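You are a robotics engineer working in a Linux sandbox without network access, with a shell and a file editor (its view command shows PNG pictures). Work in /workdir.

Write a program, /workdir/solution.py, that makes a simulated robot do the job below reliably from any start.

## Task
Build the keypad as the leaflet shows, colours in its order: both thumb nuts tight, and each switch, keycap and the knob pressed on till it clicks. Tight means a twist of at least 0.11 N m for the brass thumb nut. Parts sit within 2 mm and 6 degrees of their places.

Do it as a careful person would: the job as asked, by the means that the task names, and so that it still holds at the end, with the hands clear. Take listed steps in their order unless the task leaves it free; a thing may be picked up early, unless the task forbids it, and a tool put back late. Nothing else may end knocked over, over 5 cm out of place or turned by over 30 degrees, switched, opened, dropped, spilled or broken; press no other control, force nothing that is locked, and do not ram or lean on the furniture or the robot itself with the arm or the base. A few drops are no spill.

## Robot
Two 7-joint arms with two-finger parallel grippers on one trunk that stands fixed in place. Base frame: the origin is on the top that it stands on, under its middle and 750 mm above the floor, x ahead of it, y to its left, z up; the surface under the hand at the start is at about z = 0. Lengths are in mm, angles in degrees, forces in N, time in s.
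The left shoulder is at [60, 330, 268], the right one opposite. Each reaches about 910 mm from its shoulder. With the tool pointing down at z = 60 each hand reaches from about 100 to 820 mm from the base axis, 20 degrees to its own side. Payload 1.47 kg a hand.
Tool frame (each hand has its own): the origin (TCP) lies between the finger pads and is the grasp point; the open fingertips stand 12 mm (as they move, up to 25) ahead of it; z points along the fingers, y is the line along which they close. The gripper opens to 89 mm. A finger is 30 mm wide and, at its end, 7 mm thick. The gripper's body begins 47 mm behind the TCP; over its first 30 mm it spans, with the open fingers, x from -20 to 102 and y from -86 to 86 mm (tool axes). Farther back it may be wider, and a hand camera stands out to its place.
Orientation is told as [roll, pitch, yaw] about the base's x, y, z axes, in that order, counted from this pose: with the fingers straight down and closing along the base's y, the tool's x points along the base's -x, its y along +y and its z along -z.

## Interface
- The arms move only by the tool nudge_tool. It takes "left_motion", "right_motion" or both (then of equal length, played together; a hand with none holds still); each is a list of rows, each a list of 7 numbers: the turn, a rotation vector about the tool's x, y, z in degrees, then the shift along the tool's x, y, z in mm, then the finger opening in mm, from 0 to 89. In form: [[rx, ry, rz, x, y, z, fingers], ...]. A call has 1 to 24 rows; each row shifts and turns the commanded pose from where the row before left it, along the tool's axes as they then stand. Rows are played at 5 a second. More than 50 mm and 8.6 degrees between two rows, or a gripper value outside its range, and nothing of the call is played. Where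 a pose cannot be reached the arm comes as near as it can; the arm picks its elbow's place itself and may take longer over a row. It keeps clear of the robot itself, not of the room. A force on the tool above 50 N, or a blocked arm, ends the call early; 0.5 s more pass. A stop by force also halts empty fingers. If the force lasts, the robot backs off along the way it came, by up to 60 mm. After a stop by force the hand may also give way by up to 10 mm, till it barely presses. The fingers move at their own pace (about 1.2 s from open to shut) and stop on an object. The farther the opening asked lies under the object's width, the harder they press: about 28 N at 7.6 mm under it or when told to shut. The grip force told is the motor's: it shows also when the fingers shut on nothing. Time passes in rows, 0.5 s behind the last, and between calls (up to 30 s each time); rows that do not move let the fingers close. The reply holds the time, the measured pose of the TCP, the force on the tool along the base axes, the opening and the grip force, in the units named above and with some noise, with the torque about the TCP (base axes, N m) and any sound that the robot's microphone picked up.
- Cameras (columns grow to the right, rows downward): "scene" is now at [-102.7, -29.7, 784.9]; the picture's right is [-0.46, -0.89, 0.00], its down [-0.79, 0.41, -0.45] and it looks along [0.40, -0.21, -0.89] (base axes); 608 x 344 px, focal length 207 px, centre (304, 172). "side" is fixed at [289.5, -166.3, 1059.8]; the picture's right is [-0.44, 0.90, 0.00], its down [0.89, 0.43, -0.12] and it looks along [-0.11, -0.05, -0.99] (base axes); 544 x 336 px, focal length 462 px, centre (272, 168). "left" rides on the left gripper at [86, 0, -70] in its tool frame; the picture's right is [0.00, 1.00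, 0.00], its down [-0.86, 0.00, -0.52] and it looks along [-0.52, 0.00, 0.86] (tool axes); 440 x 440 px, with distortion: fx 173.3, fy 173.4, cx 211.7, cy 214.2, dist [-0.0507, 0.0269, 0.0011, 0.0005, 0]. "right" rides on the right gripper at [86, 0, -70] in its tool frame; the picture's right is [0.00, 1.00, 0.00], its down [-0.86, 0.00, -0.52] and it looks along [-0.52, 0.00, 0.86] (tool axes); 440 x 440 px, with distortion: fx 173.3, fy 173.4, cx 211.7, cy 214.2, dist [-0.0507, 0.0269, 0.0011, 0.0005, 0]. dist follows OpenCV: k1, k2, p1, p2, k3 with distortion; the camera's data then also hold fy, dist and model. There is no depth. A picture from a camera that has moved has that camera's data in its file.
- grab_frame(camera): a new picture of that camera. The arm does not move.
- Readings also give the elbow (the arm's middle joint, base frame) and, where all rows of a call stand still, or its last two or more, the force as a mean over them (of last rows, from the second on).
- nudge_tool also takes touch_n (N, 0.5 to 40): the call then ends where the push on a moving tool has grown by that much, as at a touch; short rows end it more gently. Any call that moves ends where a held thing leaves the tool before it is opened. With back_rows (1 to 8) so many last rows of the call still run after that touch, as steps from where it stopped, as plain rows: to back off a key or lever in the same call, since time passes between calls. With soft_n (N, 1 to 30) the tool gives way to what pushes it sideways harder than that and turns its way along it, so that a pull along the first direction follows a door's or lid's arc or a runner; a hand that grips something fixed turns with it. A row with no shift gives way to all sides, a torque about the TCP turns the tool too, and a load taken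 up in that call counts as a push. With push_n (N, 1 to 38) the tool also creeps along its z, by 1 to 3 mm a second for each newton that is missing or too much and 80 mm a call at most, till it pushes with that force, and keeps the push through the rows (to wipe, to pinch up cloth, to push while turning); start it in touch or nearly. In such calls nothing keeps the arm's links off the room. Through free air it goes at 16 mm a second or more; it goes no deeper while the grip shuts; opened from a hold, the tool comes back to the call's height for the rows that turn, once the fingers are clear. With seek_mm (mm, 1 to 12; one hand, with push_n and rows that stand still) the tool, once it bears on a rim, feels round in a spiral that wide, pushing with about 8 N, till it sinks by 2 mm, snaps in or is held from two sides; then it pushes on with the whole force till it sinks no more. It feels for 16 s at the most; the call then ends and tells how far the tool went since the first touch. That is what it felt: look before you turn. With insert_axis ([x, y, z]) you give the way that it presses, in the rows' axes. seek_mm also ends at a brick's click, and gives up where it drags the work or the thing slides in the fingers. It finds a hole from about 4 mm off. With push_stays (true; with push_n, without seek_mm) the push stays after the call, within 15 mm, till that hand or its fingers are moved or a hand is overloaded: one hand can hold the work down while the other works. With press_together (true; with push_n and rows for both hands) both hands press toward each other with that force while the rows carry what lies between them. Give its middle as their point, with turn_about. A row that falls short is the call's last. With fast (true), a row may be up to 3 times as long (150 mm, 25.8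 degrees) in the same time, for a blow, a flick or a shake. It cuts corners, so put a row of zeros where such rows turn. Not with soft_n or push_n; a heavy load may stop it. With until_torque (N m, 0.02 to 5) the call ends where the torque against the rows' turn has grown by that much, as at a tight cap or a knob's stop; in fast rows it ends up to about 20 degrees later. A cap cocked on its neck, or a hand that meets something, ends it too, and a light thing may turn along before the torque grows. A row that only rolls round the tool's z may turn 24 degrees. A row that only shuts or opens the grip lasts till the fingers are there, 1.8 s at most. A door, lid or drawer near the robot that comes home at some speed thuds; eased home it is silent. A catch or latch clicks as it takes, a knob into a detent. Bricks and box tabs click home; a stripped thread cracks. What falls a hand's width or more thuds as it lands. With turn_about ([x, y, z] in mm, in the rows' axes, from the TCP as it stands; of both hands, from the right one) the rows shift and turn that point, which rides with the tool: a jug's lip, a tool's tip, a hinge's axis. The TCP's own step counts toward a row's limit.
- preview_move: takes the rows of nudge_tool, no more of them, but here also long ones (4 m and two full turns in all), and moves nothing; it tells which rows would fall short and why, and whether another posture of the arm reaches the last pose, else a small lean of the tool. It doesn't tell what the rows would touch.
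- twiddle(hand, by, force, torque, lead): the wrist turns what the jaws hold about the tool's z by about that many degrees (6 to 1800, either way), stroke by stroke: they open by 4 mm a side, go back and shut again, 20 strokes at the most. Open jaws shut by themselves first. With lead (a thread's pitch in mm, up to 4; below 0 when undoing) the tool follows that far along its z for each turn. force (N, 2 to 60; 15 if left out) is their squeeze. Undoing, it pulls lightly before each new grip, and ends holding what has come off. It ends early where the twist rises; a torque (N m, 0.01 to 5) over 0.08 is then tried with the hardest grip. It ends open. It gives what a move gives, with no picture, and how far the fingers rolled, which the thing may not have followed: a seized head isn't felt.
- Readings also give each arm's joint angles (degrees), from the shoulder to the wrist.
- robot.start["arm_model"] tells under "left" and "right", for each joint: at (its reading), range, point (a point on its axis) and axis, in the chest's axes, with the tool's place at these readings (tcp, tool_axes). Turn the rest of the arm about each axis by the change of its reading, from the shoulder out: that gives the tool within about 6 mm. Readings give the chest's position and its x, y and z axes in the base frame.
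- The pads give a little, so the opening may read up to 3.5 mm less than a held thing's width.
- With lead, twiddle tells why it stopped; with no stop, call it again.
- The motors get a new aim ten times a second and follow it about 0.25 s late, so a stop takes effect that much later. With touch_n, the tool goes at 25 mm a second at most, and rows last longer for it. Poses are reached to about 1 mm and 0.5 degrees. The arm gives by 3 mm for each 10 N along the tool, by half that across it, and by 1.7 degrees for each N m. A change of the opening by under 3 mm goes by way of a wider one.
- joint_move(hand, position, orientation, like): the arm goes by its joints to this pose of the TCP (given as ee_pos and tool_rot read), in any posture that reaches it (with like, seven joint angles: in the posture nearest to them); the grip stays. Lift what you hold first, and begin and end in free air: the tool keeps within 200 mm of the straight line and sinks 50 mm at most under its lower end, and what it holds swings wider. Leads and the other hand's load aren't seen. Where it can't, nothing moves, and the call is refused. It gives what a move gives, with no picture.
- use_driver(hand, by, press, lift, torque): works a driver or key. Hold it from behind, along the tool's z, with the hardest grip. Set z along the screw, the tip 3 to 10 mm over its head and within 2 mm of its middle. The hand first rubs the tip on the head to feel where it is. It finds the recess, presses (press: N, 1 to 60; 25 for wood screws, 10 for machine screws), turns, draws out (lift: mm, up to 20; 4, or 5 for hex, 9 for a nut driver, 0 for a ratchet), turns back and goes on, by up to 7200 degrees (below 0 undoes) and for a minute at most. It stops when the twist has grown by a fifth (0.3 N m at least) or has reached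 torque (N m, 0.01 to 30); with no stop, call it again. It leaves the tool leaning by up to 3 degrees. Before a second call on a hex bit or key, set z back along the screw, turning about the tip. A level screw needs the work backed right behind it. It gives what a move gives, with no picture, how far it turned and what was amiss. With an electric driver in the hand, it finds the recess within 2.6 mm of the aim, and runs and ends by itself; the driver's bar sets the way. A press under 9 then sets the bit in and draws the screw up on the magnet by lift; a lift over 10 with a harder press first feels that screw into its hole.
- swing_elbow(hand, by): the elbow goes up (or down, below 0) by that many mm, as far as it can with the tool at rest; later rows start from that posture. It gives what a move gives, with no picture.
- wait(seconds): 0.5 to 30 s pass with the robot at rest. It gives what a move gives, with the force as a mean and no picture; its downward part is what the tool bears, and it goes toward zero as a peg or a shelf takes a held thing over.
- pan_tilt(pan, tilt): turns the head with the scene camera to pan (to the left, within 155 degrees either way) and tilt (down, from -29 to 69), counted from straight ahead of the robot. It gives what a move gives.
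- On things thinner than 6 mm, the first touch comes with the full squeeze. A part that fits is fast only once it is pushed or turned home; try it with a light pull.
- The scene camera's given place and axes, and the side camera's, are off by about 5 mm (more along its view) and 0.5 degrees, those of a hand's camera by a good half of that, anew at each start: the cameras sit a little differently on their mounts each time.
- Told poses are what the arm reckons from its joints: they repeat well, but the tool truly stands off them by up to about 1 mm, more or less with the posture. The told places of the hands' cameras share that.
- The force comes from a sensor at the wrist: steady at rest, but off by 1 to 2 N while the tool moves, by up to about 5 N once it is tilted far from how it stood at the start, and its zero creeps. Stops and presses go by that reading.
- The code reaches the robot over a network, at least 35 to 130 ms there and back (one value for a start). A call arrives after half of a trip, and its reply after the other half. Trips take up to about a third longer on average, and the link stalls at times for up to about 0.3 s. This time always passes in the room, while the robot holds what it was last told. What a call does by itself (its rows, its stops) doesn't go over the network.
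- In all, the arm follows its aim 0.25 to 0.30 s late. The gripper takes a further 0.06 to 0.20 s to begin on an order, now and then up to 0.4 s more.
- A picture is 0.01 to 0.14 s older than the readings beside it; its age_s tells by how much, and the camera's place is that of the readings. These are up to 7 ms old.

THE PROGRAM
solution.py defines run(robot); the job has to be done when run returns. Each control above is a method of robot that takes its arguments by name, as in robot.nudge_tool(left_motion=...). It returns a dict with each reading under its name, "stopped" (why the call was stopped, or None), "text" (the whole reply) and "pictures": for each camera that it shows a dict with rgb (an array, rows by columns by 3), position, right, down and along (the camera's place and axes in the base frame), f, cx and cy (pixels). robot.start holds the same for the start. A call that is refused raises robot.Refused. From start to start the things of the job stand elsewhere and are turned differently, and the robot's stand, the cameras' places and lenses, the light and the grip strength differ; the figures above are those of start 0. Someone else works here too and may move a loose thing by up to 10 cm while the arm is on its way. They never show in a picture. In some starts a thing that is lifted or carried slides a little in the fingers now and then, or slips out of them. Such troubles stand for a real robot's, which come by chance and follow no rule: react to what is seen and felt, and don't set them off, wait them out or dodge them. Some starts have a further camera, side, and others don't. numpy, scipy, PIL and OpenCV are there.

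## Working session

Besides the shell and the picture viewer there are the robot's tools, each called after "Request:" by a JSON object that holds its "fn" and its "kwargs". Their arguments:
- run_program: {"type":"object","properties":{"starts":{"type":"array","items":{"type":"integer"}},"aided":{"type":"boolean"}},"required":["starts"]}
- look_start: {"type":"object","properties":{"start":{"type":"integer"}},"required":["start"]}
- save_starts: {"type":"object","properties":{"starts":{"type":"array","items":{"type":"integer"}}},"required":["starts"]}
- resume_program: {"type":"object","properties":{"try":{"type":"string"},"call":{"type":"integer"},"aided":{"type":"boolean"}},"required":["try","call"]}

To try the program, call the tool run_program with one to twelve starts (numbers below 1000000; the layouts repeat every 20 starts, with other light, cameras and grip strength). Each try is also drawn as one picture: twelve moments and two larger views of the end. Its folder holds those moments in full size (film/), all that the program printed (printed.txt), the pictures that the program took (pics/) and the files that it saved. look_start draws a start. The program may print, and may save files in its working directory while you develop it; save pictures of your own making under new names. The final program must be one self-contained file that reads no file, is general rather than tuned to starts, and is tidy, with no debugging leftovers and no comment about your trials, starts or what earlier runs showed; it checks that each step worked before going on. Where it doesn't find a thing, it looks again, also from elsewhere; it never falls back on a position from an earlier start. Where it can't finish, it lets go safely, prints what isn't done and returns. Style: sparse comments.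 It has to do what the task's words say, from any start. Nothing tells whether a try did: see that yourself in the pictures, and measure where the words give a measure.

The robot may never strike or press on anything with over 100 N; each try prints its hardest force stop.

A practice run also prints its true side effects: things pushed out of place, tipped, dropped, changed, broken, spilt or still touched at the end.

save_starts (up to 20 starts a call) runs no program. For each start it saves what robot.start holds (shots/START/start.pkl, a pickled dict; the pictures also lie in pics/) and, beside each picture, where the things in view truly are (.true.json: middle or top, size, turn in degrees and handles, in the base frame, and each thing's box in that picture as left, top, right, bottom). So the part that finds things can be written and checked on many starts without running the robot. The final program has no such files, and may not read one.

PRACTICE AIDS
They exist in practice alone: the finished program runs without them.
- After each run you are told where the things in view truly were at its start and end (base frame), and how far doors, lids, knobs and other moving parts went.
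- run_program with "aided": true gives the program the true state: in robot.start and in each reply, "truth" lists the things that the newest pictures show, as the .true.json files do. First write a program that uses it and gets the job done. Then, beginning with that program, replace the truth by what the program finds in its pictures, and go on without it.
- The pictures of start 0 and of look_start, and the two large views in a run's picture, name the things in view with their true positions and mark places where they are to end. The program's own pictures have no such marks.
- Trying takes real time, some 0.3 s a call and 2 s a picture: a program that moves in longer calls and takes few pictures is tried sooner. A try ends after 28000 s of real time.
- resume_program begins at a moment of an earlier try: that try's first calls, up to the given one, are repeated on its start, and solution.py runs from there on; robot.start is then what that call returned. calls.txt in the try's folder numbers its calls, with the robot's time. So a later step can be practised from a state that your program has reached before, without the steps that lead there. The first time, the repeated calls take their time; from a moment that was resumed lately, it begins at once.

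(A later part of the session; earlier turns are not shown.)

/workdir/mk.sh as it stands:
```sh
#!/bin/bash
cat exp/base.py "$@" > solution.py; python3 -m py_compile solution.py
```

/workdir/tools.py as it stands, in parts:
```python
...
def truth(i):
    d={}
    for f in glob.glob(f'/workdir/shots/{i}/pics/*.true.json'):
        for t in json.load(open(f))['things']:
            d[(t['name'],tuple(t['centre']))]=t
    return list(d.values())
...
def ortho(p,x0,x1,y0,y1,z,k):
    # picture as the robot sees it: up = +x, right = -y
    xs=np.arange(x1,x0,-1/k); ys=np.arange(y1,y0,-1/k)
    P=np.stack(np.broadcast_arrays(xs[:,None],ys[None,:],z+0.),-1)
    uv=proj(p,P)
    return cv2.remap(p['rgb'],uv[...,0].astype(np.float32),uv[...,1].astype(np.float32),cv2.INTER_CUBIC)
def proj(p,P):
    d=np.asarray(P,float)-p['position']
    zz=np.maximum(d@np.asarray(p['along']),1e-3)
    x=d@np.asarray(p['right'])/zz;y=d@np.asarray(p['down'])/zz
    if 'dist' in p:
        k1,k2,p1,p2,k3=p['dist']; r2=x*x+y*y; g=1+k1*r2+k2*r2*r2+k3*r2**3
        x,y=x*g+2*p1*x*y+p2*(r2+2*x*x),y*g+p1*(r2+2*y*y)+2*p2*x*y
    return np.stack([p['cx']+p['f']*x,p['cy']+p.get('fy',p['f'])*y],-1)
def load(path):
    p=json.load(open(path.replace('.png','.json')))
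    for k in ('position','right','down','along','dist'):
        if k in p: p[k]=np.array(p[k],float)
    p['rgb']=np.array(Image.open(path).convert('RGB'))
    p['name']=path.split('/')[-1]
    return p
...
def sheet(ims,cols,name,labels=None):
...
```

```bash
cd /workdir; ls runs runs/008*; cut -c1-170 runs/008*/printed.txt; tail -qn1 runs/00[89]*/printed.txt runs/01*/printed.txt
```

```text
runs:
002_start15
003_start0
004_start0
005_start0
006_start0
007_start0
008_start0
008_start15
008_start4
008_start6

runs/008_start0:
calls.txt
film
film.png
log.pkl
pics
printed.txt
solution.py

runs/008_start15:
calls.txt
film
film.png
log.pkl
pics
printed.txt
solution.py

runs/008_start4:
calls.txt
film
film.png
log.pkl
pics
printed.txt
solution.py

runs/008_start6:
calls.txt
film
film.png
log.pkl
pics
printed.txt
solution.py
left t 6.1 p [440.1 420.1 400.2] rot [0.0, 0.2, -40.1] F [-0.2 -0.1 -0.1] T [ 0.01 -0.03  0.  ] w 88.9 0.1 q [-15 -15   1 104   0  91 126]  
14.6 t 8.0 p [ 295.2 -599.5  170.2] rot [0.4, 0.1, 89.9] F [-0.3 -0.3  0.2] T [ 0.04 -0.05  0.01] w 88.9 0.1 q [-48 -17   0 145  -1  53  42]  
19.5 t 9.6 p [ 295.  -399.6  169.9] rot [-0.2, 0.1, 89.9] F [ 0.1 -0.2  0.2] T [0.02 0.01 0.  ] w 88.9 0.0 q [-17 -45   1 164   1  61  73]  
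24.0 t 11.4 p [ 294.7 -199.6  169.9] rot [-0.3, 0.1, 89.9] F [ 0.3 -0.3  0.3] T [0.06 0.05 0.  ] w 88.9 0.0 q [ 28 -38   1 160   0  58 119]  
29.4 t 13.8 p [295.4  -1.2 169.7] rot [-0.2, 0.0, 89.9] F [0.1 0.1 0.1] T [-0.01  0.01 -0.01] w 88.9 0.1 q [ 51  -8   3 136   0  52 144]  
33.8 t 15.4 p [294.6 169.7 170.4] rot [0.1, 0.1, 90.0] F [-0.1 -0.2  0.2] T [ 0.04 -0.02  0.01] w 88.9 0.0 q [ 64  19   1 103   0  59 155]  
41.6 t 18.6 p [ 289.8 -289.7  110.1] rot [0.0, 0.0, 90.0] F [0.1 0.  0.1] T [0.01 0.02 0.  ] w 88.9 0.1 q [  9 -41   1 172   1  49  99]  
49.0 t 21.3 p [ 289.9 -289.6  110. ] rot [0.1, -0.1, 180.0] F [0.3 0.  0. ] T [ 0.    0.04 -0.01] w 88.9 0.0 q [ 10 -41   0 172   0  49  10]  
54.9 t 24.0 p [ 289.7 -289.6  109.7] rot [0.1, 0.0, -90.1] F [ 0.  -0.1  0.3] T [ 0.01  0.   -0.01] w 88.9 0.0 q [ 11 -41  -1 172  -1  49 -79]  
1798019879.375902 1798019936.56839
left t 6.3 p [439.8 419.9 400.2] rot [-0.1, 0.1, -40.2] F [ 0.1 -0.2 -0.1] T [0.03 0.02 0.  ] w 88.9 0.0 q [-15 -15   2 104   0  91 126]  
20.8 t 10.7 p [ 295.1 -599.8  169.5] rot [0.1, 0.0, 90.0] F [0.2 0.  0.1] T [0.   0.03 0.  ] w 88.9 0.1 q [-48 -17  -1 145   0  52  41]  
25.7 t 12.3 p [ 295.3 -399.9  169.7] rot [0.0, 0.3, 90.2] F [-0.2 -0.1  0.1] T [ 0.02 -0.03  0.01] w 88.9 0.1 q [-17 -45   1 163   0  61  73]  
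30.6 t 14.1 p [ 294.5 -199.5  169.4] rot [0.0, 0.2, 90.2] F [-0.1  0.   0.2] T [ 0.   -0.01  0.  ] w 88.9 0.0 q [ 29 -38   0 160   0  58 119]  
36.3 t 16.5 p [295.4  -0.7 169.8] rot [0.1, 0.1, 90.2] F [ 0.   0.1 -0.2] T [-0.04 -0.01  0.  ] w 88.9 0.1 q [ 52  -8   2 136   0  52 144]  
41.1 t 18.1 p [294.8 168.8 170.1] rot [0.1, 0.3, 90.2] F [-0.5  0.2 -0.1] T [-0.02 -0.09  0.  ] w 88.9 0.1 q [ 64  19   1 103   0  59 155]  
50.2 t 21.1 p [ 290.3 -190.1  110.1] rot [0.1, 0.1, 90.2] F [-0.4  0.1 -0.1] T [-0.01 -0.07  0.  ] w 88.9 0.0 q [ 30 -30   1 166   1  44 120]  
56.5 t 23.8 p [ 290.2 -190.1  110. ] rot [0.0, 0.1, -179.9] F [ 0.  -0.1 -0.3] T [ 0.   -0.01  0.01] w 88.9 0.1 q [ 32 -30  -1 166  -1  44  32]  
64.0 t 26.5 p [ 290.2 -190.   109.7] rot [0.1, 0.1, -89.8] F [-0.3 -0.1  0. ] T [ 0.01 -0.04  0.  ] w 88.9 0.0 q [ 32 -30  -1 166  -1  44 -58]  
1798019878.1209414 1798019943.5870216
left t 5.9 p [439.9 419.9 399.8] rot [0.0, -0.2, -40.0] F [-0.1 -0.2 -0.5] T [ 0.04 -0.02 -0.01] w 88.7 0.1 q [-13 -16   0 105   0  91 127]  
14.7 t 7.9 p [ 295.  -599.4  169.7] rot [0.2, 0.0, 89.9] F [-0.2 -0.1 -0.1] T [ 0.01 -0.04  0.  ] w 88.7 0.0 q [-48 -17  -1 145   0  53  42]  
19.3 t 9.5 p [ 294.9 -399.1  170. ] rot [0.1, 0.2, 89.8] F [-0.4 -0.4 -0.1] T [ 0.06 -0.06  0.02] w 88.7 0.1 q [-17 -45   1 163   1  61  73]  
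24.3 t 11.4 p [ 295.1 -200.2  170.1] rot [0.0, 0.1, 90.2] F [ 0.2 -0.3 -0.1] T [0.06 0.02 0.  ] w 88.7 0.1 q [ 28 -38   0 160   0  58 119]  
29.5 t 13.8 p [295.8  -1.1 169.9] rot [0.1, -0.1, 90.1] F [ 0.  -0.3  0. ] T [0.06 0.   0.01] w 88.7 0.1 q [ 52  -8   2 136   1  52 144]  
33.7 t 15.5 p [295.  169.7 170.1] rot [0.2, 0.0, 90.2] F [ 0.1 -0.3 -0.5] T [0.05 0.   0.01] w 88.7 0.0 q [ 63  19   2 103   0  59 155]  
41.5 t 18.6 p [ 290.5 -289.8  110.1] rot [0.0, 0.0, 90.1] F [-0.1 -0.1 -0.5] T [ 0.03 -0.01  0.01] w 88.7 0.0 q [  9 -40   1 172   1  49  99]  
48.8 t 21.4 p [ 290.5 -289.6  109.8] rot [0.0, 0.1, 180.0] F [-0.2 -0.1  0. ] T [ 0.02 -0.03  0.02] w 88.7 0.1 q [ 10 -40   0 172   0  48  10]  
55.3 t 24.3 p [ 290.3 -289.7  110.2] rot [0.1, 0.1, -90.1] F [0.1 0.  0. ] T [0.01 0.   0.  ] w 88.7 0.0 q [ 11 -41  -2 172  -1  49 -79]  
1798019879.1153357 1798019936.6100178
left t 6.1 p [439.8 420.2 399.8] rot [0.1, 0.0, -40.0] F [-0.1  0.2 -0.3] T [-0.03 -0.03 -0.01] w 88.8 0.0 q [-14 -15   0 105   0  91 127]  
15.1 t 8.0 p [ 295.5 -599.5  169.8] rot [0.1, -0.1, 90.2] F [ 0.1 -0.1 -0.3] T [0.01 0.03 0.01] w 88.8 0.1 q [-49 -17   0 145   0  53  41]  
19.7 t 9.7 p [ 295.  -399.4  169.8] rot [-0.1, 0.1, 90.0] F [0. 0. 0.] T [0.01 0.02 0.02] w 88.8 0.0 q [-17 -45   1 163   1  61  73]  
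24.9 t 11.6 p [ 295.1 -199.9  170.1] rot [-0.1, 0.0, 90.0] F [ 0.2 -0.3 -0.2] T [0.04 0.03 0.01] w 88.8 0.0 q [ 28 -38   0 160   0  58 119]  
30.9 t 14.0 p [295.   -0.9 169.7] rot [-0.1, -0.1, 90.0] F [ 0.  -0.1 -0.1] T [0.02 0.02 0.  ] w 88.8 0.1 q [ 52  -8   3 136   0  52 144]  
35.0 t 15.7 p [294.8 169.5 169.9] rot [0.0, 0.0, 90.0] F [ 0.   0.  -0.4] T [0.   0.   0.01] w 88.8 0.0 q [ 64  19   1 103   0  59 155]  
43.7 t 19.1 p [ 290.5 -389.2  109.7] rot [-0.1, -0.1, 90.0] F [ 0.2 -0.1  0. ] T [0.02 0.02 0.01] w 88.8 0.0 q [-15 -39   0 171   1  48  75]  
51.5 t 21.9 p [ 290.3 -389.9  110.4] rot [0.0, 0.0, 179.9] F [-0.3 -0.1 -0.1] T [ 0.01 -0.04  0.01] w 88.8 0.0 q [-14 -39   0 171   0  48 -14]  
57.8 t 24.6 p [ 290.6 -389.6  110.2] rot [0.0, 0.0, -89.9] F [ 0.  -0.1  0. ] T [ 0.01 -0.01  0.01] w 88.8 0.0 q [ -15  -39    1  171    0   48 -105]  
1798019876.7181072 1798019936.7271516
1798019879.375902 1798019936.56839
1798019878.1209414 1798019943.5870216
1798019879.1153357 1798019936.6100178
1798019876.7181072 1798019936.7271516tail: cannot open 'runs/01*/printed.txt' for reading: No such file or directory
```

```bash
cd /workdir
python3 -c "
from tools import *
L=pickle.load(open('runs/008_start0/log.pkl','rb'))
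ims=[]
for l in L[5:]:
    ims.append(ortho(l['pic'],165,340,-530,-40,20,3.4))
sheet(ims,1,'a')"
```

```text
(no output)
```

View /workdir/tmp/a.png

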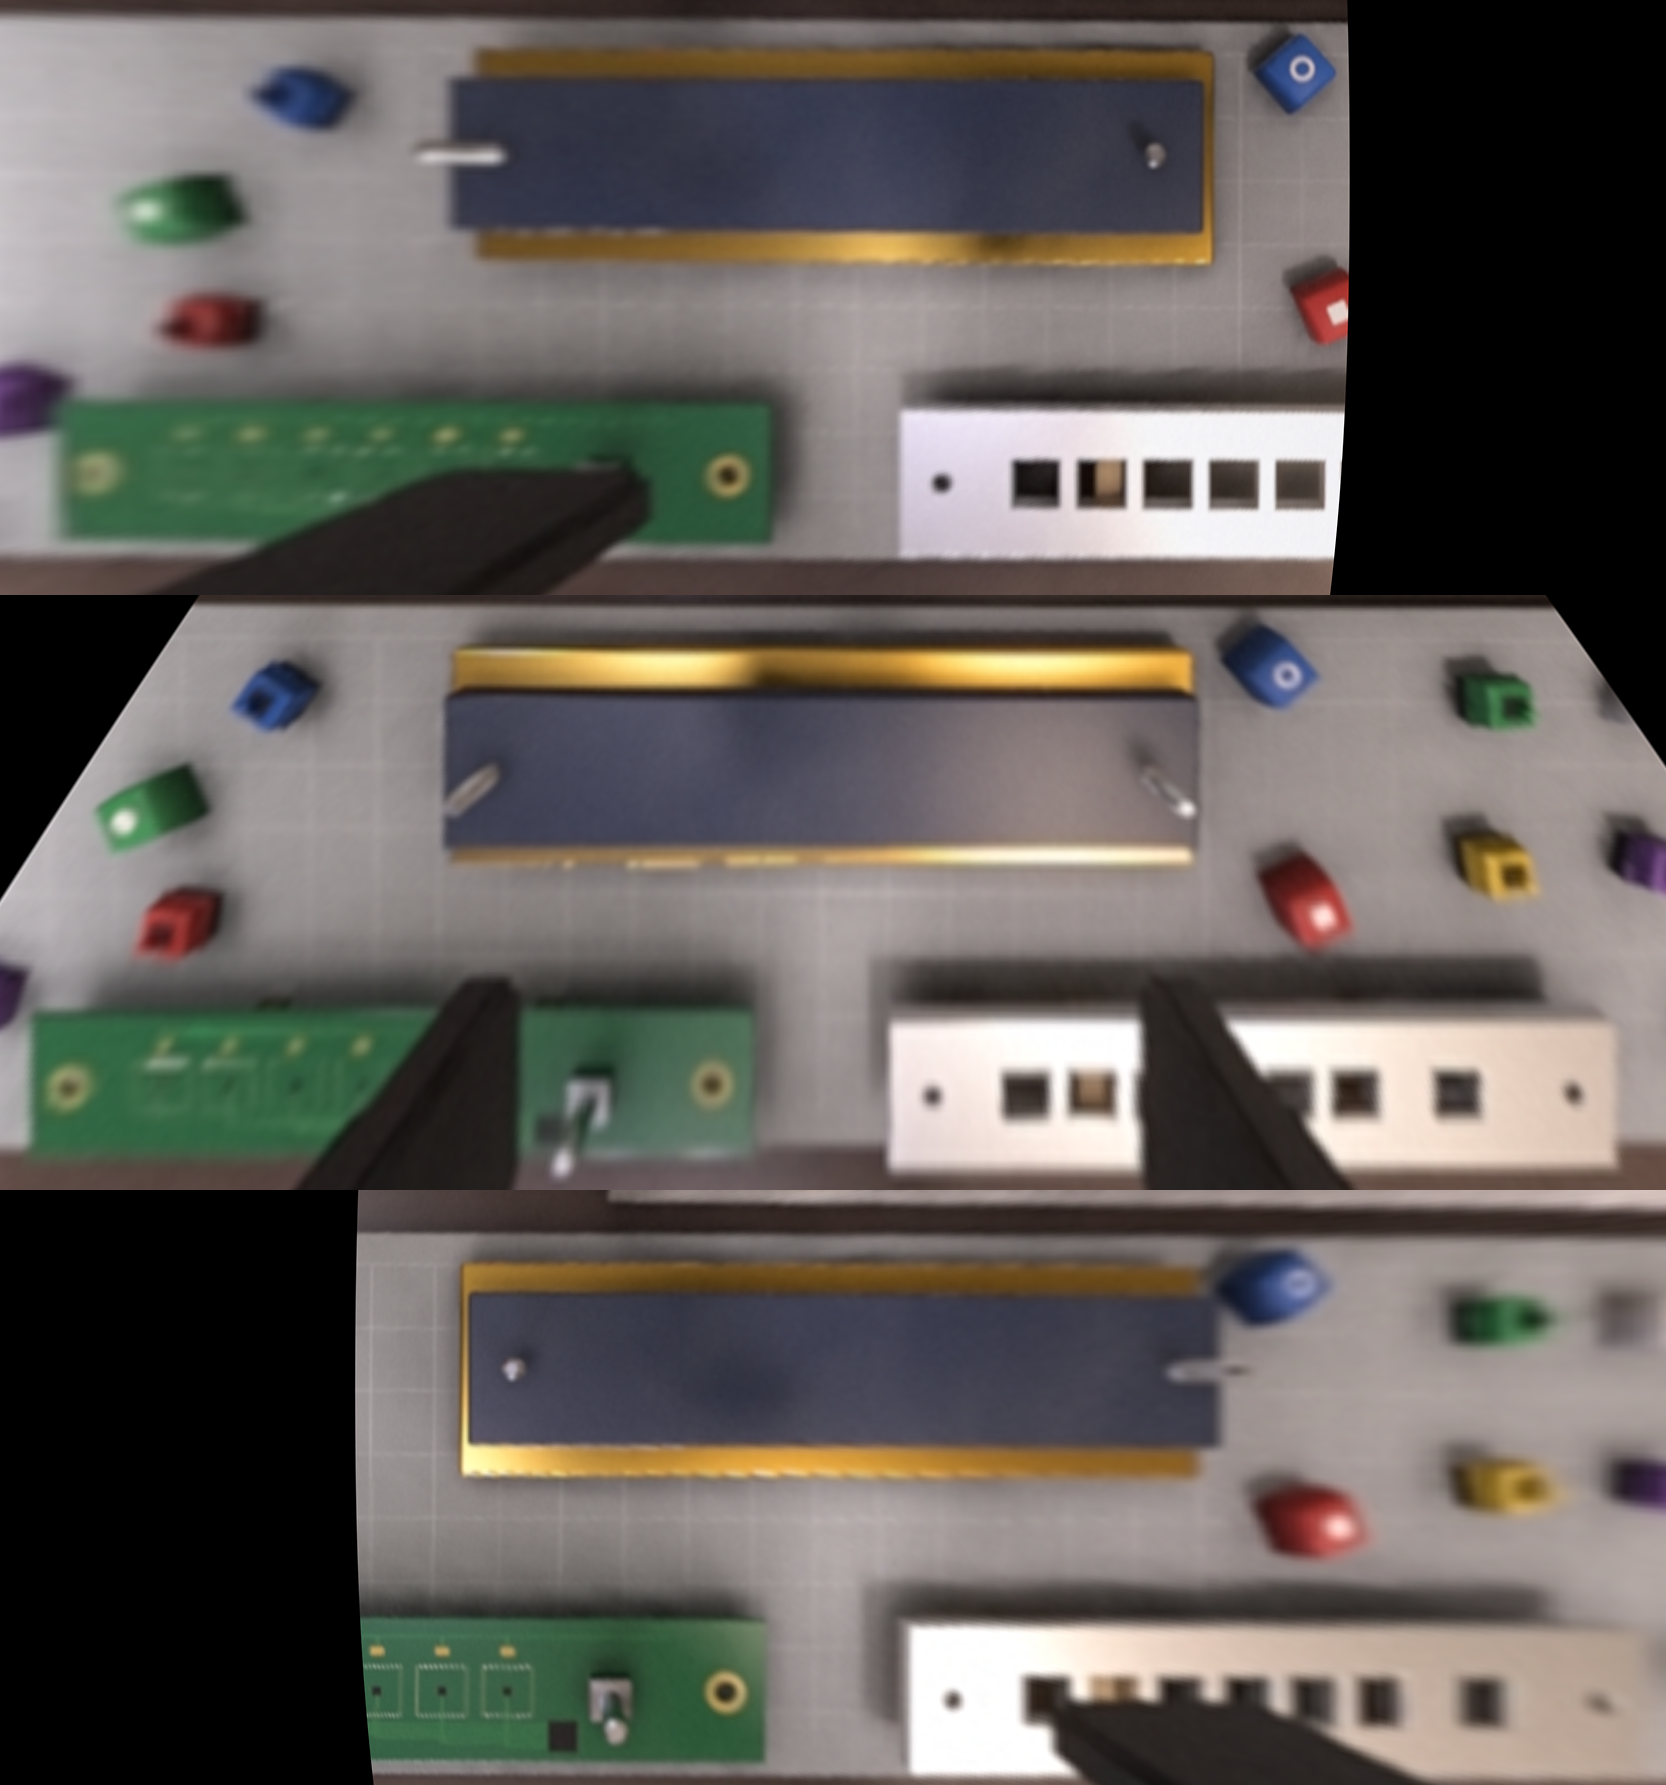

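```bash
cd /workdir; cat > meas.py <<'E'
from tools import *
from scipy.spatial.transform import Rotation as Rot
from scipy.optimize import least_squares
from scipy.ndimage import map_coordinates
def rv(v): return Rot.from_rotvec(v,degrees=True).as_matrix()
def seg(a,b,step=3,m=1.5):
    a,b=np.array(a,float),np.array(b,float); L=np.linalg.norm(b-a); n=step if isinstance(step,int) else 3
    t=np.linspace(m/L,1-m/L,n)[:,None]; return np.hstack([a+t*(b-a),np.tile((b-a)/L,(n,1))])
def rect(cx,cy,w,h,z,n1,n2):
    c=[(cx-w/2,cy-h/2,z),(cx+w/2,cy-h/2,z),(cx+w/2,cy+h/2,z),(cx-w/2,cy+h/2,z)]
    return np.vstack([seg(c[i],c[(i+1)%4],(n1,n2)[i%2],2.5) for i in range(4)])
def circ(cx,cy,r,z,n=12):
    a=np.arange(n)*2*np.pi/n; return np.stack([cx+r*np.cos(a),cy+r*np.sin(a),z+0*a,-np.sin(a),np.cos(a),0*a],1)
def cal(p,d):
    C=np.array([p['right'],p['down'],p['along']]).T; C2=C@rv(d[3:])
    return dict(p,position=p['position']+C@d[:3],right=C2[:,0],down=C2[:,1],along=C2[:,2])
def place(E,x,y,z,yaw):
    R=rv([0,0,yaw]); return np.hstack([E[:,:3]@R.T+[x,y,z],E[:,3:]@R.T])
def find(p,E,rng):
    uv=proj(p,E[:,:3]); t=proj(p,E[:,:3]+.1*E[:,3:])-uv; t/=np.linalg.norm(t,axis=1)[:,None]; n=t[:,::-1]*[1,-1]
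    s=np.arange(-rng-1,rng+1.01,.25)
    g=uv[:,None,None]+s[None,:,None,None]*n[:,None,None]+np.array([-1,0,1])[None,None,:,None]*t[:,None,None]
    im=p['rgb'].astype(np.float32)
    v=cv2.remap(im,g[...,0].reshape(len(E),-1).astype(np.float32),g[...,1].reshape(len(E),-1).astype(np.float32),cv2.INTER_CUBIC).reshape(len(E),len(s),3,3).mean(2)
    d=np.linalg.norm(v[:,6:]-v[:,:-6],axis=-1); ss=s[3:-3]; k=d[:,1:-1].argmax(1)+1; i=np.arange(len(E))
    a,b,c=d[i,k-1],d[i,k],d[i,k+1]; off=ss[k]+.125*(a-c)/np.minimum(a-2*b+c,-1e-6)
    ok=(b>=a)&(b>=c)&(b>18)&(uv>6).all(1)&(uv[:,0]<433)&(uv[:,1]<335)&(v.min(1).max(1)>-1)
    fin=(uv[:,1]>232)&(abs(uv[:,0]-209)>55)
    return uv+off[:,None]*n,n,ok&~fin
if __name__=='__main__':
  names=dict(cw=214,ch=44,cz=24,pw=210,ph=42,hs=14,h0=-66,pitch=19.05,he=59,st=93,sr=2.6,rr=6.,ri=2.8,bz=18.)
  S=[0,4,6,15]; Ls=[pickle.load(open(f'runs/008_start{i}/log.pkl','rb')) for i in S]
  def model(g,x,i):
    g=dict(zip(names,g))
    case=place(rect(0,0,g['cw'],g['ch'],g['cz'],30,10),x[6],x[7],0,x[8])
    pl=np.vstack([rect(0,0,g['pw'],g['ph'],0,20,8)]+[rect(u,0,g['hs'],g['hs'],0,3,3) for u in list(g['h0']+g['pitch']*np.arange(6))+[g['he']]]+[circ(s*g['st'],0,g['sr'],0,8) for s in(-1,1)])
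    out=[case,place(pl,x[9],x[10],21,x[11])]
    if i==0: out.append(place(np.vstack([rect(0,0,210,42,0,20,8)]+[circ(s*g['st'],0,g[r],0) for s in (-1,1) for r in('rr','ri')]),199,-160,g['bz'],-90))
    return np.vstack(out)
  X=[]
  for i in S:
    y=[t for t in truth(i) if 'plate' in t['name']][0]['centre'][1]; X.append([0]*6+[294,y+120,-90,199,y,-90])
  x=np.r_[list(names.values()),np.ravel(X)]; ng=len(names)
  for rng in (6,5,4,3,2,1.5,1.5):
    obs=[]
    for j,L in enumerate(Ls):
        xj=x[ng+12*j:ng+12*j+12]; E=model(x[:ng],xj,S[j])
        for l in L:
            p=cal(l['pic'],xj[:6]); m,n,ok=find(p,E,rng); ok&=np.linalg.norm(E[:,:3]-p['position'],axis=1)<330; obs.append((j,l['pic'],m[ok],n[ok],ok))
    def res(x):
        Es=[model(x[:ng],x[ng+12*j:ng+12*j+12],S[j]) for j in range(4)]
        return np.concatenate([((proj(cal(p,x[ng+12*j:ng+12*j+6]),Es[j][ok,:3])-m)*n).sum(1) for j,p,m,n,ok in obs]+[(x[:ng]-list(names.values()))*.2])
    r=least_squares(res,x,loss='cauchy',f_scale=rng/5,max_nfev=8); x=r.x
    print(rng,len(r.fun),np.median(abs(r.fun)).round(3))
  print(dict(zip(names,x[:ng].round(2).tolist()))); print(x[ng:].reshape(4,12))
  for j,L in enumerate(Ls):
    l=L[5]; p=cal(l['pic'],x[ng+12*j:ng+12*j+6]); print(l['R'].T@(l['pic']['position']-l['p']), l['R'].T@(p['position']-l['p']), l['R'].T@p['along'], l['R'].T@p['right'])
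  pickle.dump(x[ng:].reshape(4,12),open('tmp/cal8.pkl','wb'))
E
time python3 meas.py
```

```text
6 3021 0.541
5 3114 0.265
4 3206 0.221
3 3231 0.203
2 3158 0.187
1.5 3144 0.185
1.5 3153 0.182
{'cw': 213.83, 'ch': 43.59, 'cz': 23.22, 'pw': 210.03, 'ph': 42.43, 'hs': 14.02, 'h0': -65.81, 'pitch': 19.01, 'he': 58.88, 'st': 92.96, 'sr': 2.43, 'rr': 2.68, 'ri': 2.68, 'bz': 20.81}
[[   1.68   -1.72    3.12   -0.26    0.58    0.18  290.85 -285.61  -90.2   196.47 -410.26  -89.96]
 [   0.5     3.12    2.3     0.19    0.38   -0.3   294.61 -286.14  -89.92  200.66 -411.58  -89.81]
 [  -0.46   -0.04   -4.23    0.02    0.16   -0.32  291.16 -387.91  -90.01  196.72 -513.12  -89.9 ]
 [  -0.77    1.18    3.53   -0.36    0.07    0.06  291.97 -187.77  -90.05  197.59 -312.73  -89.93]]
[ 87.4   2.4 -70.9] [ 87.25   4.08 -67.35] [-0.52  0.01  0.85] [ 0.    1.   -0.01]
[ 87.6   -1.55 -70.4 ] [ 83.74  -1.05 -70.04] [-0.51  0.01  0.86] [ 0.01  1.   -0.  ]
[ 88.58   1.48 -71.06] [ 90.79   1.   -74.66] [-0.52  0.01  0.86] [ 0.01  1.   -0.  ]
[ 89.12   1.13 -70.94] [ 86.29   0.35 -68.54] [-0.52 -0.    0.85] [-0.  1. -0.]
real	0m15.360s
user	0m20.078s
sys	0m0.112s
```

```bash
cd /workdir; ls; cat exp/base.py; cat mk.sh; cat tools.py
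```

```text
__pycache__
exp
kin.py
meas.py
mk.sh
pics
runs
shots
solution.py
start0
t1.py
tmp
tools.py
import time, pickle
import numpy as np, cv2
from scipy.spatial.transform import Rotation as Rot
np.set_printoptions(precision=2, suppress=True, linewidth=160)
R0 = np.diag([-1., 1., -1.])
def rpy(r, p, y): return Rot.from_euler('xyz', [r, p, y], degrees=True).as_matrix() @ R0
def down(y): return rpy(0, 0, y)
def rv(v): return Rot.from_rotvec(v, degrees=True).as_matrix()
def vec(R): return Rot.from_matrix(R).as_rotvec(degrees=True)
class Arm:
    def __init__(s, robot, side):
        s.r, s.side = robot, side
        s.take(robot.start); s.grip = min(89., s.width)
        s.cp, s.cR = s.p.copy(), s.R.copy()
    def take(s, o):
        s.o = o; k = s.side + '_'
        s.p = np.array(o[k + 'ee_pos'], float); s.R = rpy(*o[k + 'tool_rot'])
        s.F = np.array(o[k + 'wrist_force'], float); s.T = np.array(o[k + 'torque'], float)
        s.width = o[k + 'gripper_width']; s.gf = o[k + 'grip_force']; s.q = np.array(o[k + 'joint angles'])
        return o
    def show(s, tag=''):
        o = s.o; k = s.side + '_'
        extra = [l for l in o['text'].split('\n') if not l.startswith(('left', 'right', 'chest', 'clock', 'head', 'pictures'))]
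        print(tag, 't', o['clock'], 'p', s.p, 'rot', o[k + 'tool_rot'], 'F', s.F, 'T', s.T, 'w', s.width, s.gf, 'q', s.q.round().astype(int), o['stopped'] or '', extra or '')
    def rows(s, rows, **kw):
        o = s.take(s.r.nudge_tool(**{s.side + '_motion': [[float(x) for x in r] for r in rows]}, **kw))
        for r in rows:
            s.cp = s.cp + s.cR @ np.array(r[3:6]); s.cR = s.cR @ rv(r[:3])
        if o['stopped'] or 'push_n' in kw or np.linalg.norm(s.cp - s.p) > 8: s.cp, s.cR = s.p.copy(), s.R.copy()
        return o
    def go(s, p=None, R=None, grip=None, step=35., turn=8., hold=0, **kw):
        p = s.cp if p is None else np.array(p, float); R = s.cR if R is None else R
        if grip is not None: s.grip = grip
        p0, Ra = s.cp, s.cR
        w = vec(Ra.T @ R); n = max(1, int(np.ceil(max(np.linalg.norm(p - p0) / step, np.linalg.norm(w) / turn))))
        rows = [[*(w / n), *((Ra @ rv(w * i / n)).T @ (p - p0) / n), s.grip] for i in range(n)] + [[0] * 6 + [s.grip]] * hold
        for i in range(0, len(rows), 24):
            o = s.rows(rows[i:i + 24], **kw)
            if o['stopped']: break
        return o
    def pic(s, cam=None):
        cam = cam or s.side
        s.g = s.r.grab_frame(camera=cam)
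        return s.g['pictures'][cam]
    def jm(s, p, rot, like=None):
        kw = {} if like is None else {'like': list(map(float, like))}
        s.take(s.r.joint_move(hand=s.side, position=[float(x) for x in p], orientation=[float(x) for x in rot], **kw))
        s.cp, s.cR = np.array(p, float), rpy(*rot)
def tr(o, name):
    return [(t['centre'], t['yaw'], t['tilt'], t['foot_top_z']) for t in o.get('truth', []) if name in t['name']]
def rot_of(R): return Rot.from_matrix(R @ R0).as_euler('xyz', degrees=True)
class Kin:
    def __init__(s, m, chest):
        s.ax = np.array(m['axis']); s.ax /= np.linalg.norm(s.ax, axis=1)[:, None]
        s.pt = np.array(m['point']) + chest; s.q0 = np.array(m['at']); s.lim = np.array(m['range'])
        s.tcp = np.array(m['tcp']) + chest; s.R = np.array(m['tool_axes']).T
        s.K = [np.cross(np.eye(3), a) for a in s.ax]
    def fk(s, q):
        R, t, P, A = np.eye(3), np.zeros(3), [], []
        for a, K, p, d in zip(s.ax, s.K, s.pt, np.radians(q - s.q0)):
            P.append(R @ p + t); A.append(R @ a)
            r = np.eye(3) + np.sin(d) * K + (1 - np.cos(d)) * K @ K
            t = t + R @ (p - r @ p); R = R @ r
        return R @ s.tcp + t, R @ s.R, np.array(P), np.array(A)
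    def ik(s, p, R, like, w=np.array([1, .3, 2, .3, 1, .3, .3])):
        like = np.array(like, float); lo, hi = s.lim[:, 0] + 6, s.lim[:, 1] - 6
        q = np.clip(like, lo, hi)
        for i in range(80):
            pp, RR, P, A = s.fk(q)
            e = np.r_[p - pp, 200 * np.radians(vec(R @ RR.T))]
            J = np.vstack([np.cross(A, pp - P).T, 200 * A.T]) * np.pi / 180
            k = .3 if i < 50 else .02
            free = np.ones(7, bool)
            for _ in range(3):
                Jf = J[:, free]
                d = np.zeros(7)
                d[free] = np.linalg.solve(Jf.T @ Jf + np.diag((k * w[free]) ** 2 + .01), Jf.T @ e + (i < 50) * ((k * w) ** 2 * (like - q))[free])
                out = ((q <= lo) & (d < 0)) | ((q >= hi) & (d > 0))
                if not out.any(): break
                free &= ~out
            q = np.clip(q + d * min(1, 20 / (abs(d).max() + 1e-9)), lo, hi)
        return q, np.linalg.norm(e)
def wrap(a, m=360): return (a + m / 2) % m - m / 2
def posture(a, p, R, fam=None):
    k = a.kin; sh = k.pt[0]; sg = 1 if a.side == 'right' else -1
    w = np.array(p) - 247 * R[:, 2]
    phi = np.degrees(np.arctan2(w[1] - sh[1], w[0] - sh[0])); r = np.hypot(*(w - sh)[:2])
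    if fam is None: fam = 0 if r > 228 else 1
    best = None
    for q5 in ((0,) if fam == 0 else (155, -155)):
        for q7 in (-120, 0, 120):
            like = [sg * phi, -10, 0, 140, q5, 40 if fam == 0 else -40, q7]
            q, e = k.ik(np.array(p, float), R, like, w=np.array([1, .1, 1, .1, 2, .1, .01]))
            c = 100 * e + np.abs(q - a.q).sum() * .1 + 3 * np.maximum(0, 25 - np.minimum(q - k.lim[:, 0], k.lim[:, 1] - q)).sum() + abs(q[4] - q5) * (2 if fam == 0 else .5)
            if best is None or c < best[0]: best = c, q, e
    return best[1]
def to(a, p, R, fam=None):
    if not hasattr(a, 'kin'): a.kin = Kin(a.r.start['arm_model'][a.side], np.array(a.r.start['chest position'])) if 'arm_model' in a.r.start else KIN[a.side]
    q = posture(a, p, R, fam)
    try: a.jm(p, rot_of(R), q)
    except a.r.Refused as e: print('REFUSED', p, q, e); raise
def settle(a, p, R=None, tol=.35, n=5):
    p = np.array(p, float); R = a.cR if R is None else R
    for i in range(n):
        e = p - a.p
        if np.linalg.norm(e) < tol: break
        a.go(a.cp + e * .8, a.cR)
AM = {'left': {'at': [31.3, 10.61, 10.43, 84.57, -1.95, 84.97, -138.28], 'range': [[-175.0, 175.0], [-116.0, 118.0], [-175.0, 175.0], [-3.0, 181.0], [-175.0, 175.0], [-95.0, 178.0], [-175.0, 175.0]], 'point': [[60.0, 330.0, 0.0], [60.0, 330.0, 0.0], [106.1, 302.0, 288.0], [144.5, 267.5, 278.5], [406.0, 37.9, 325.8], [406.0, 37.9, 325.8], [462.8, -12.7, 228.9]], 'axis': [[0.0, 0.0, -1.0], [0.5195, 0.8545, 0.0], [-0.1573, 0.0956, -0.9829], [0.6629, 0.748, -0.0333], [-0.7436, 0.6629, 0.0872], [0.6655, 0.7464, 0.0006], [-0.0008, -0.0001, 1.0]], 'slides': [False, False, False, False, False, False, False], 'tcp': [462.9, -12.7, 79.1], 'tool_axes': [[-1.0, 0.0, -0.0008], [0.0, 1.0, 0.0001], [0.0008, 0.0001,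 -1.0]]}, 'right': {'at': [-85.38, -15.31, -2.99, 117.41, -0.82, 77.9, 91.92], 'range': [[-175.0, 175.0], [-116.0, 118.0], [-175.0, 175.0], [-3.0, 181.0], [-175.0, 175.0], [-95.0, 178.0], [-175.0, 175.0]], 'point': [[60.0, -330.0, 0.0], [60.0, -330.0, 0.0], [53.8, -252.9, 282.6], [55.1, -303.5, 296.5], [65.7, -654.5, 300.4], [65.7, -654.5, 300.4], [68.3, -730.4, 203.4]], 'axis': [[0.0, 0.0, 1.0], [0.9967, 0.0806, 0.0], [-0.0213, 0.2632, 0.9645], [0.9994, 0.0304, 0.0138], [0.0326, -0.9772, -0.2099], [0.9994, 0.0334, -0.0001], [-0.0002, 0.0002, -1.0]], 'slides': [False, False, False, False, False, False, False], 'tcp': [68.2, -730.4, 53.6], 'tool_axes': [[-1.0, 0.0002, 0.0001], [0.0002, 1.0, 0.0002], [-0.0002, 0.0002, -1.0]]}}
KIN = {k: Kin(v, np.array([0, 0, 268.])) for k, v in AM.items()}
#!/bin/bash
cat exp/base.py "$@" > solution.py; python3 -m py_compile solution.py
import pickle, json, glob, numpy as np, cv2
from PIL import Image
def start(i): return pickle.load(open(f'/workdir/shots/{i}/start.pkl','rb'))
def truth(i):
    d={}
    for f in glob.glob(f'/workdir/shots/{i}/pics/*.true.json'):
        for t in json.load(open(f))['things']:
            d[(t['name'],tuple(t['centre']))]=t
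    return list(d.values())
def up(img,k,box=None):
    if box: img=img[box[1]:box[3],box[0]:box[2]]
    return cv2.resize(img,None,fx=k,fy=k,interpolation=cv2.INTER_CUBIC)
def save(img,name): Image.fromarray(np.clip(img,0,255).astype(np.uint8)).save('/workdir/tmp/'+name+'.png')
def ortho(p,x0,x1,y0,y1,z,k):
    # picture as the robot sees it: up = +x, right = -y
    xs=np.arange(x1,x0,-1/k); ys=np.arange(y1,y0,-1/k)
    P=np.stack(np.broadcast_arrays(xs[:,None],ys[None,:],z+0.),-1)
    uv=proj(p,P)
    return cv2.remap(p['rgb'],uv[...,0].astype(np.float32),uv[...,1].astype(np.float32),cv2.INTER_CUBIC)
def proj(p,P):
    d=np.asarray(P,float)-p['position']
    zz=np.maximum(d@np.asarray(p['along']),1e-3)
    x=d@np.asarray(p['right'])/zz;y=d@np.asarray(p['down'])/zz
    if 'dist' in p:
        k1,k2,p1,p2,k3=p['dist']; r2=x*x+y*y; g=1+k1*r2+k2*r2*r2+k3*r2**3
        x,y=x*g+2*p1*x*y+p2*(r2+2*x*x),y*g+p1*(r2+2*y*y)+2*p2*x*y
    return np.stack([p['cx']+p['f']*x,p['cy']+p.get('fy',p['f'])*y],-1)
def load(path):
    p=json.load(open(path.replace('.png','.json')))
    for k in ('position','right','down','along','dist'):
        if k in p: p[k]=np.array(p[k],float)
    p['rgb']=np.array(Image.open(path).convert('RGB'))
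    p['name']=path.split('/')[-1]
    return p
def pics(run,cam=''):
    import os
    d=glob.glob(f'/workdir/runs/{int(run):03d}_*')[0]
    return [load(f) for f in sorted(glob.glob(d+f'/pics/*{cam}.png'))]
def sheet(ims,cols,name,labels=None):
    h=max(i.shape[0] for i in ims); w=max(i.shape[1] for i in ims)
    rows=-(-len(ims)//cols); out=np.zeros((rows*h,cols*w,3),np.uint8)
    for n,i in enumerate(ims):
        i=np.ascontiguousarray(np.clip(i,0,255).astype(np.uint8))
        if i.ndim==2: i=np.dstack([i]*3)
        if labels: cv2.putText(i,str(labels[n]),(3,14),0,0.45,(255,255,0),1)
        out[n//cols*h:n//cols*h+i.shape[0],n%cols*w:n%cols*w+i.shape[1]]=i
    save(out,name)
def ray(p,u,v):
    K=np.array([[p['f'],0,p['cx']],[0,p.get('fy',p['f']),p['cy']],[0,0,1.]])
    x,y=cv2.undistortPoints(np.array([[[u,v]]],float),K,np.array(p.get('dist',np.zeros(5)),float))[0,0]
    d=x*p['right']+y*p['down']+p['along']; return d/np.linalg.norm(d)
def tri(obs):
    A=np.zeros((3,3));b=np.zeros(3)
    for p,u,v in obs:
        d=ray(p,u,v);m=np.eye(3)-np.outer(d,d);A+=m;b+=m@p['position']
    return np.linalg.solve(A,b)
def onz(p,u,v,z):
    d=ray(p,u,v); return p['position']+d*(z-p['position'][2])/d[2]
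def plane(p,o,eu,ev,w,h,k):
    a=np.arange(0,w,1/k);b=np.arange(0,h,1/k)
    P=np.array(o)+a[None,:,None]*np.array(eu)+b[:,None,None]*np.array(ev)
    uv=proj(p,P)
    return cv2.remap(p['rgb'],uv[...,0].astype(np.float32),uv[...,1].astype(np.float32),cv2.INTER_CUBIC)
np.set_printoptions(precision=2,suppress=True,linewidth=170)
```

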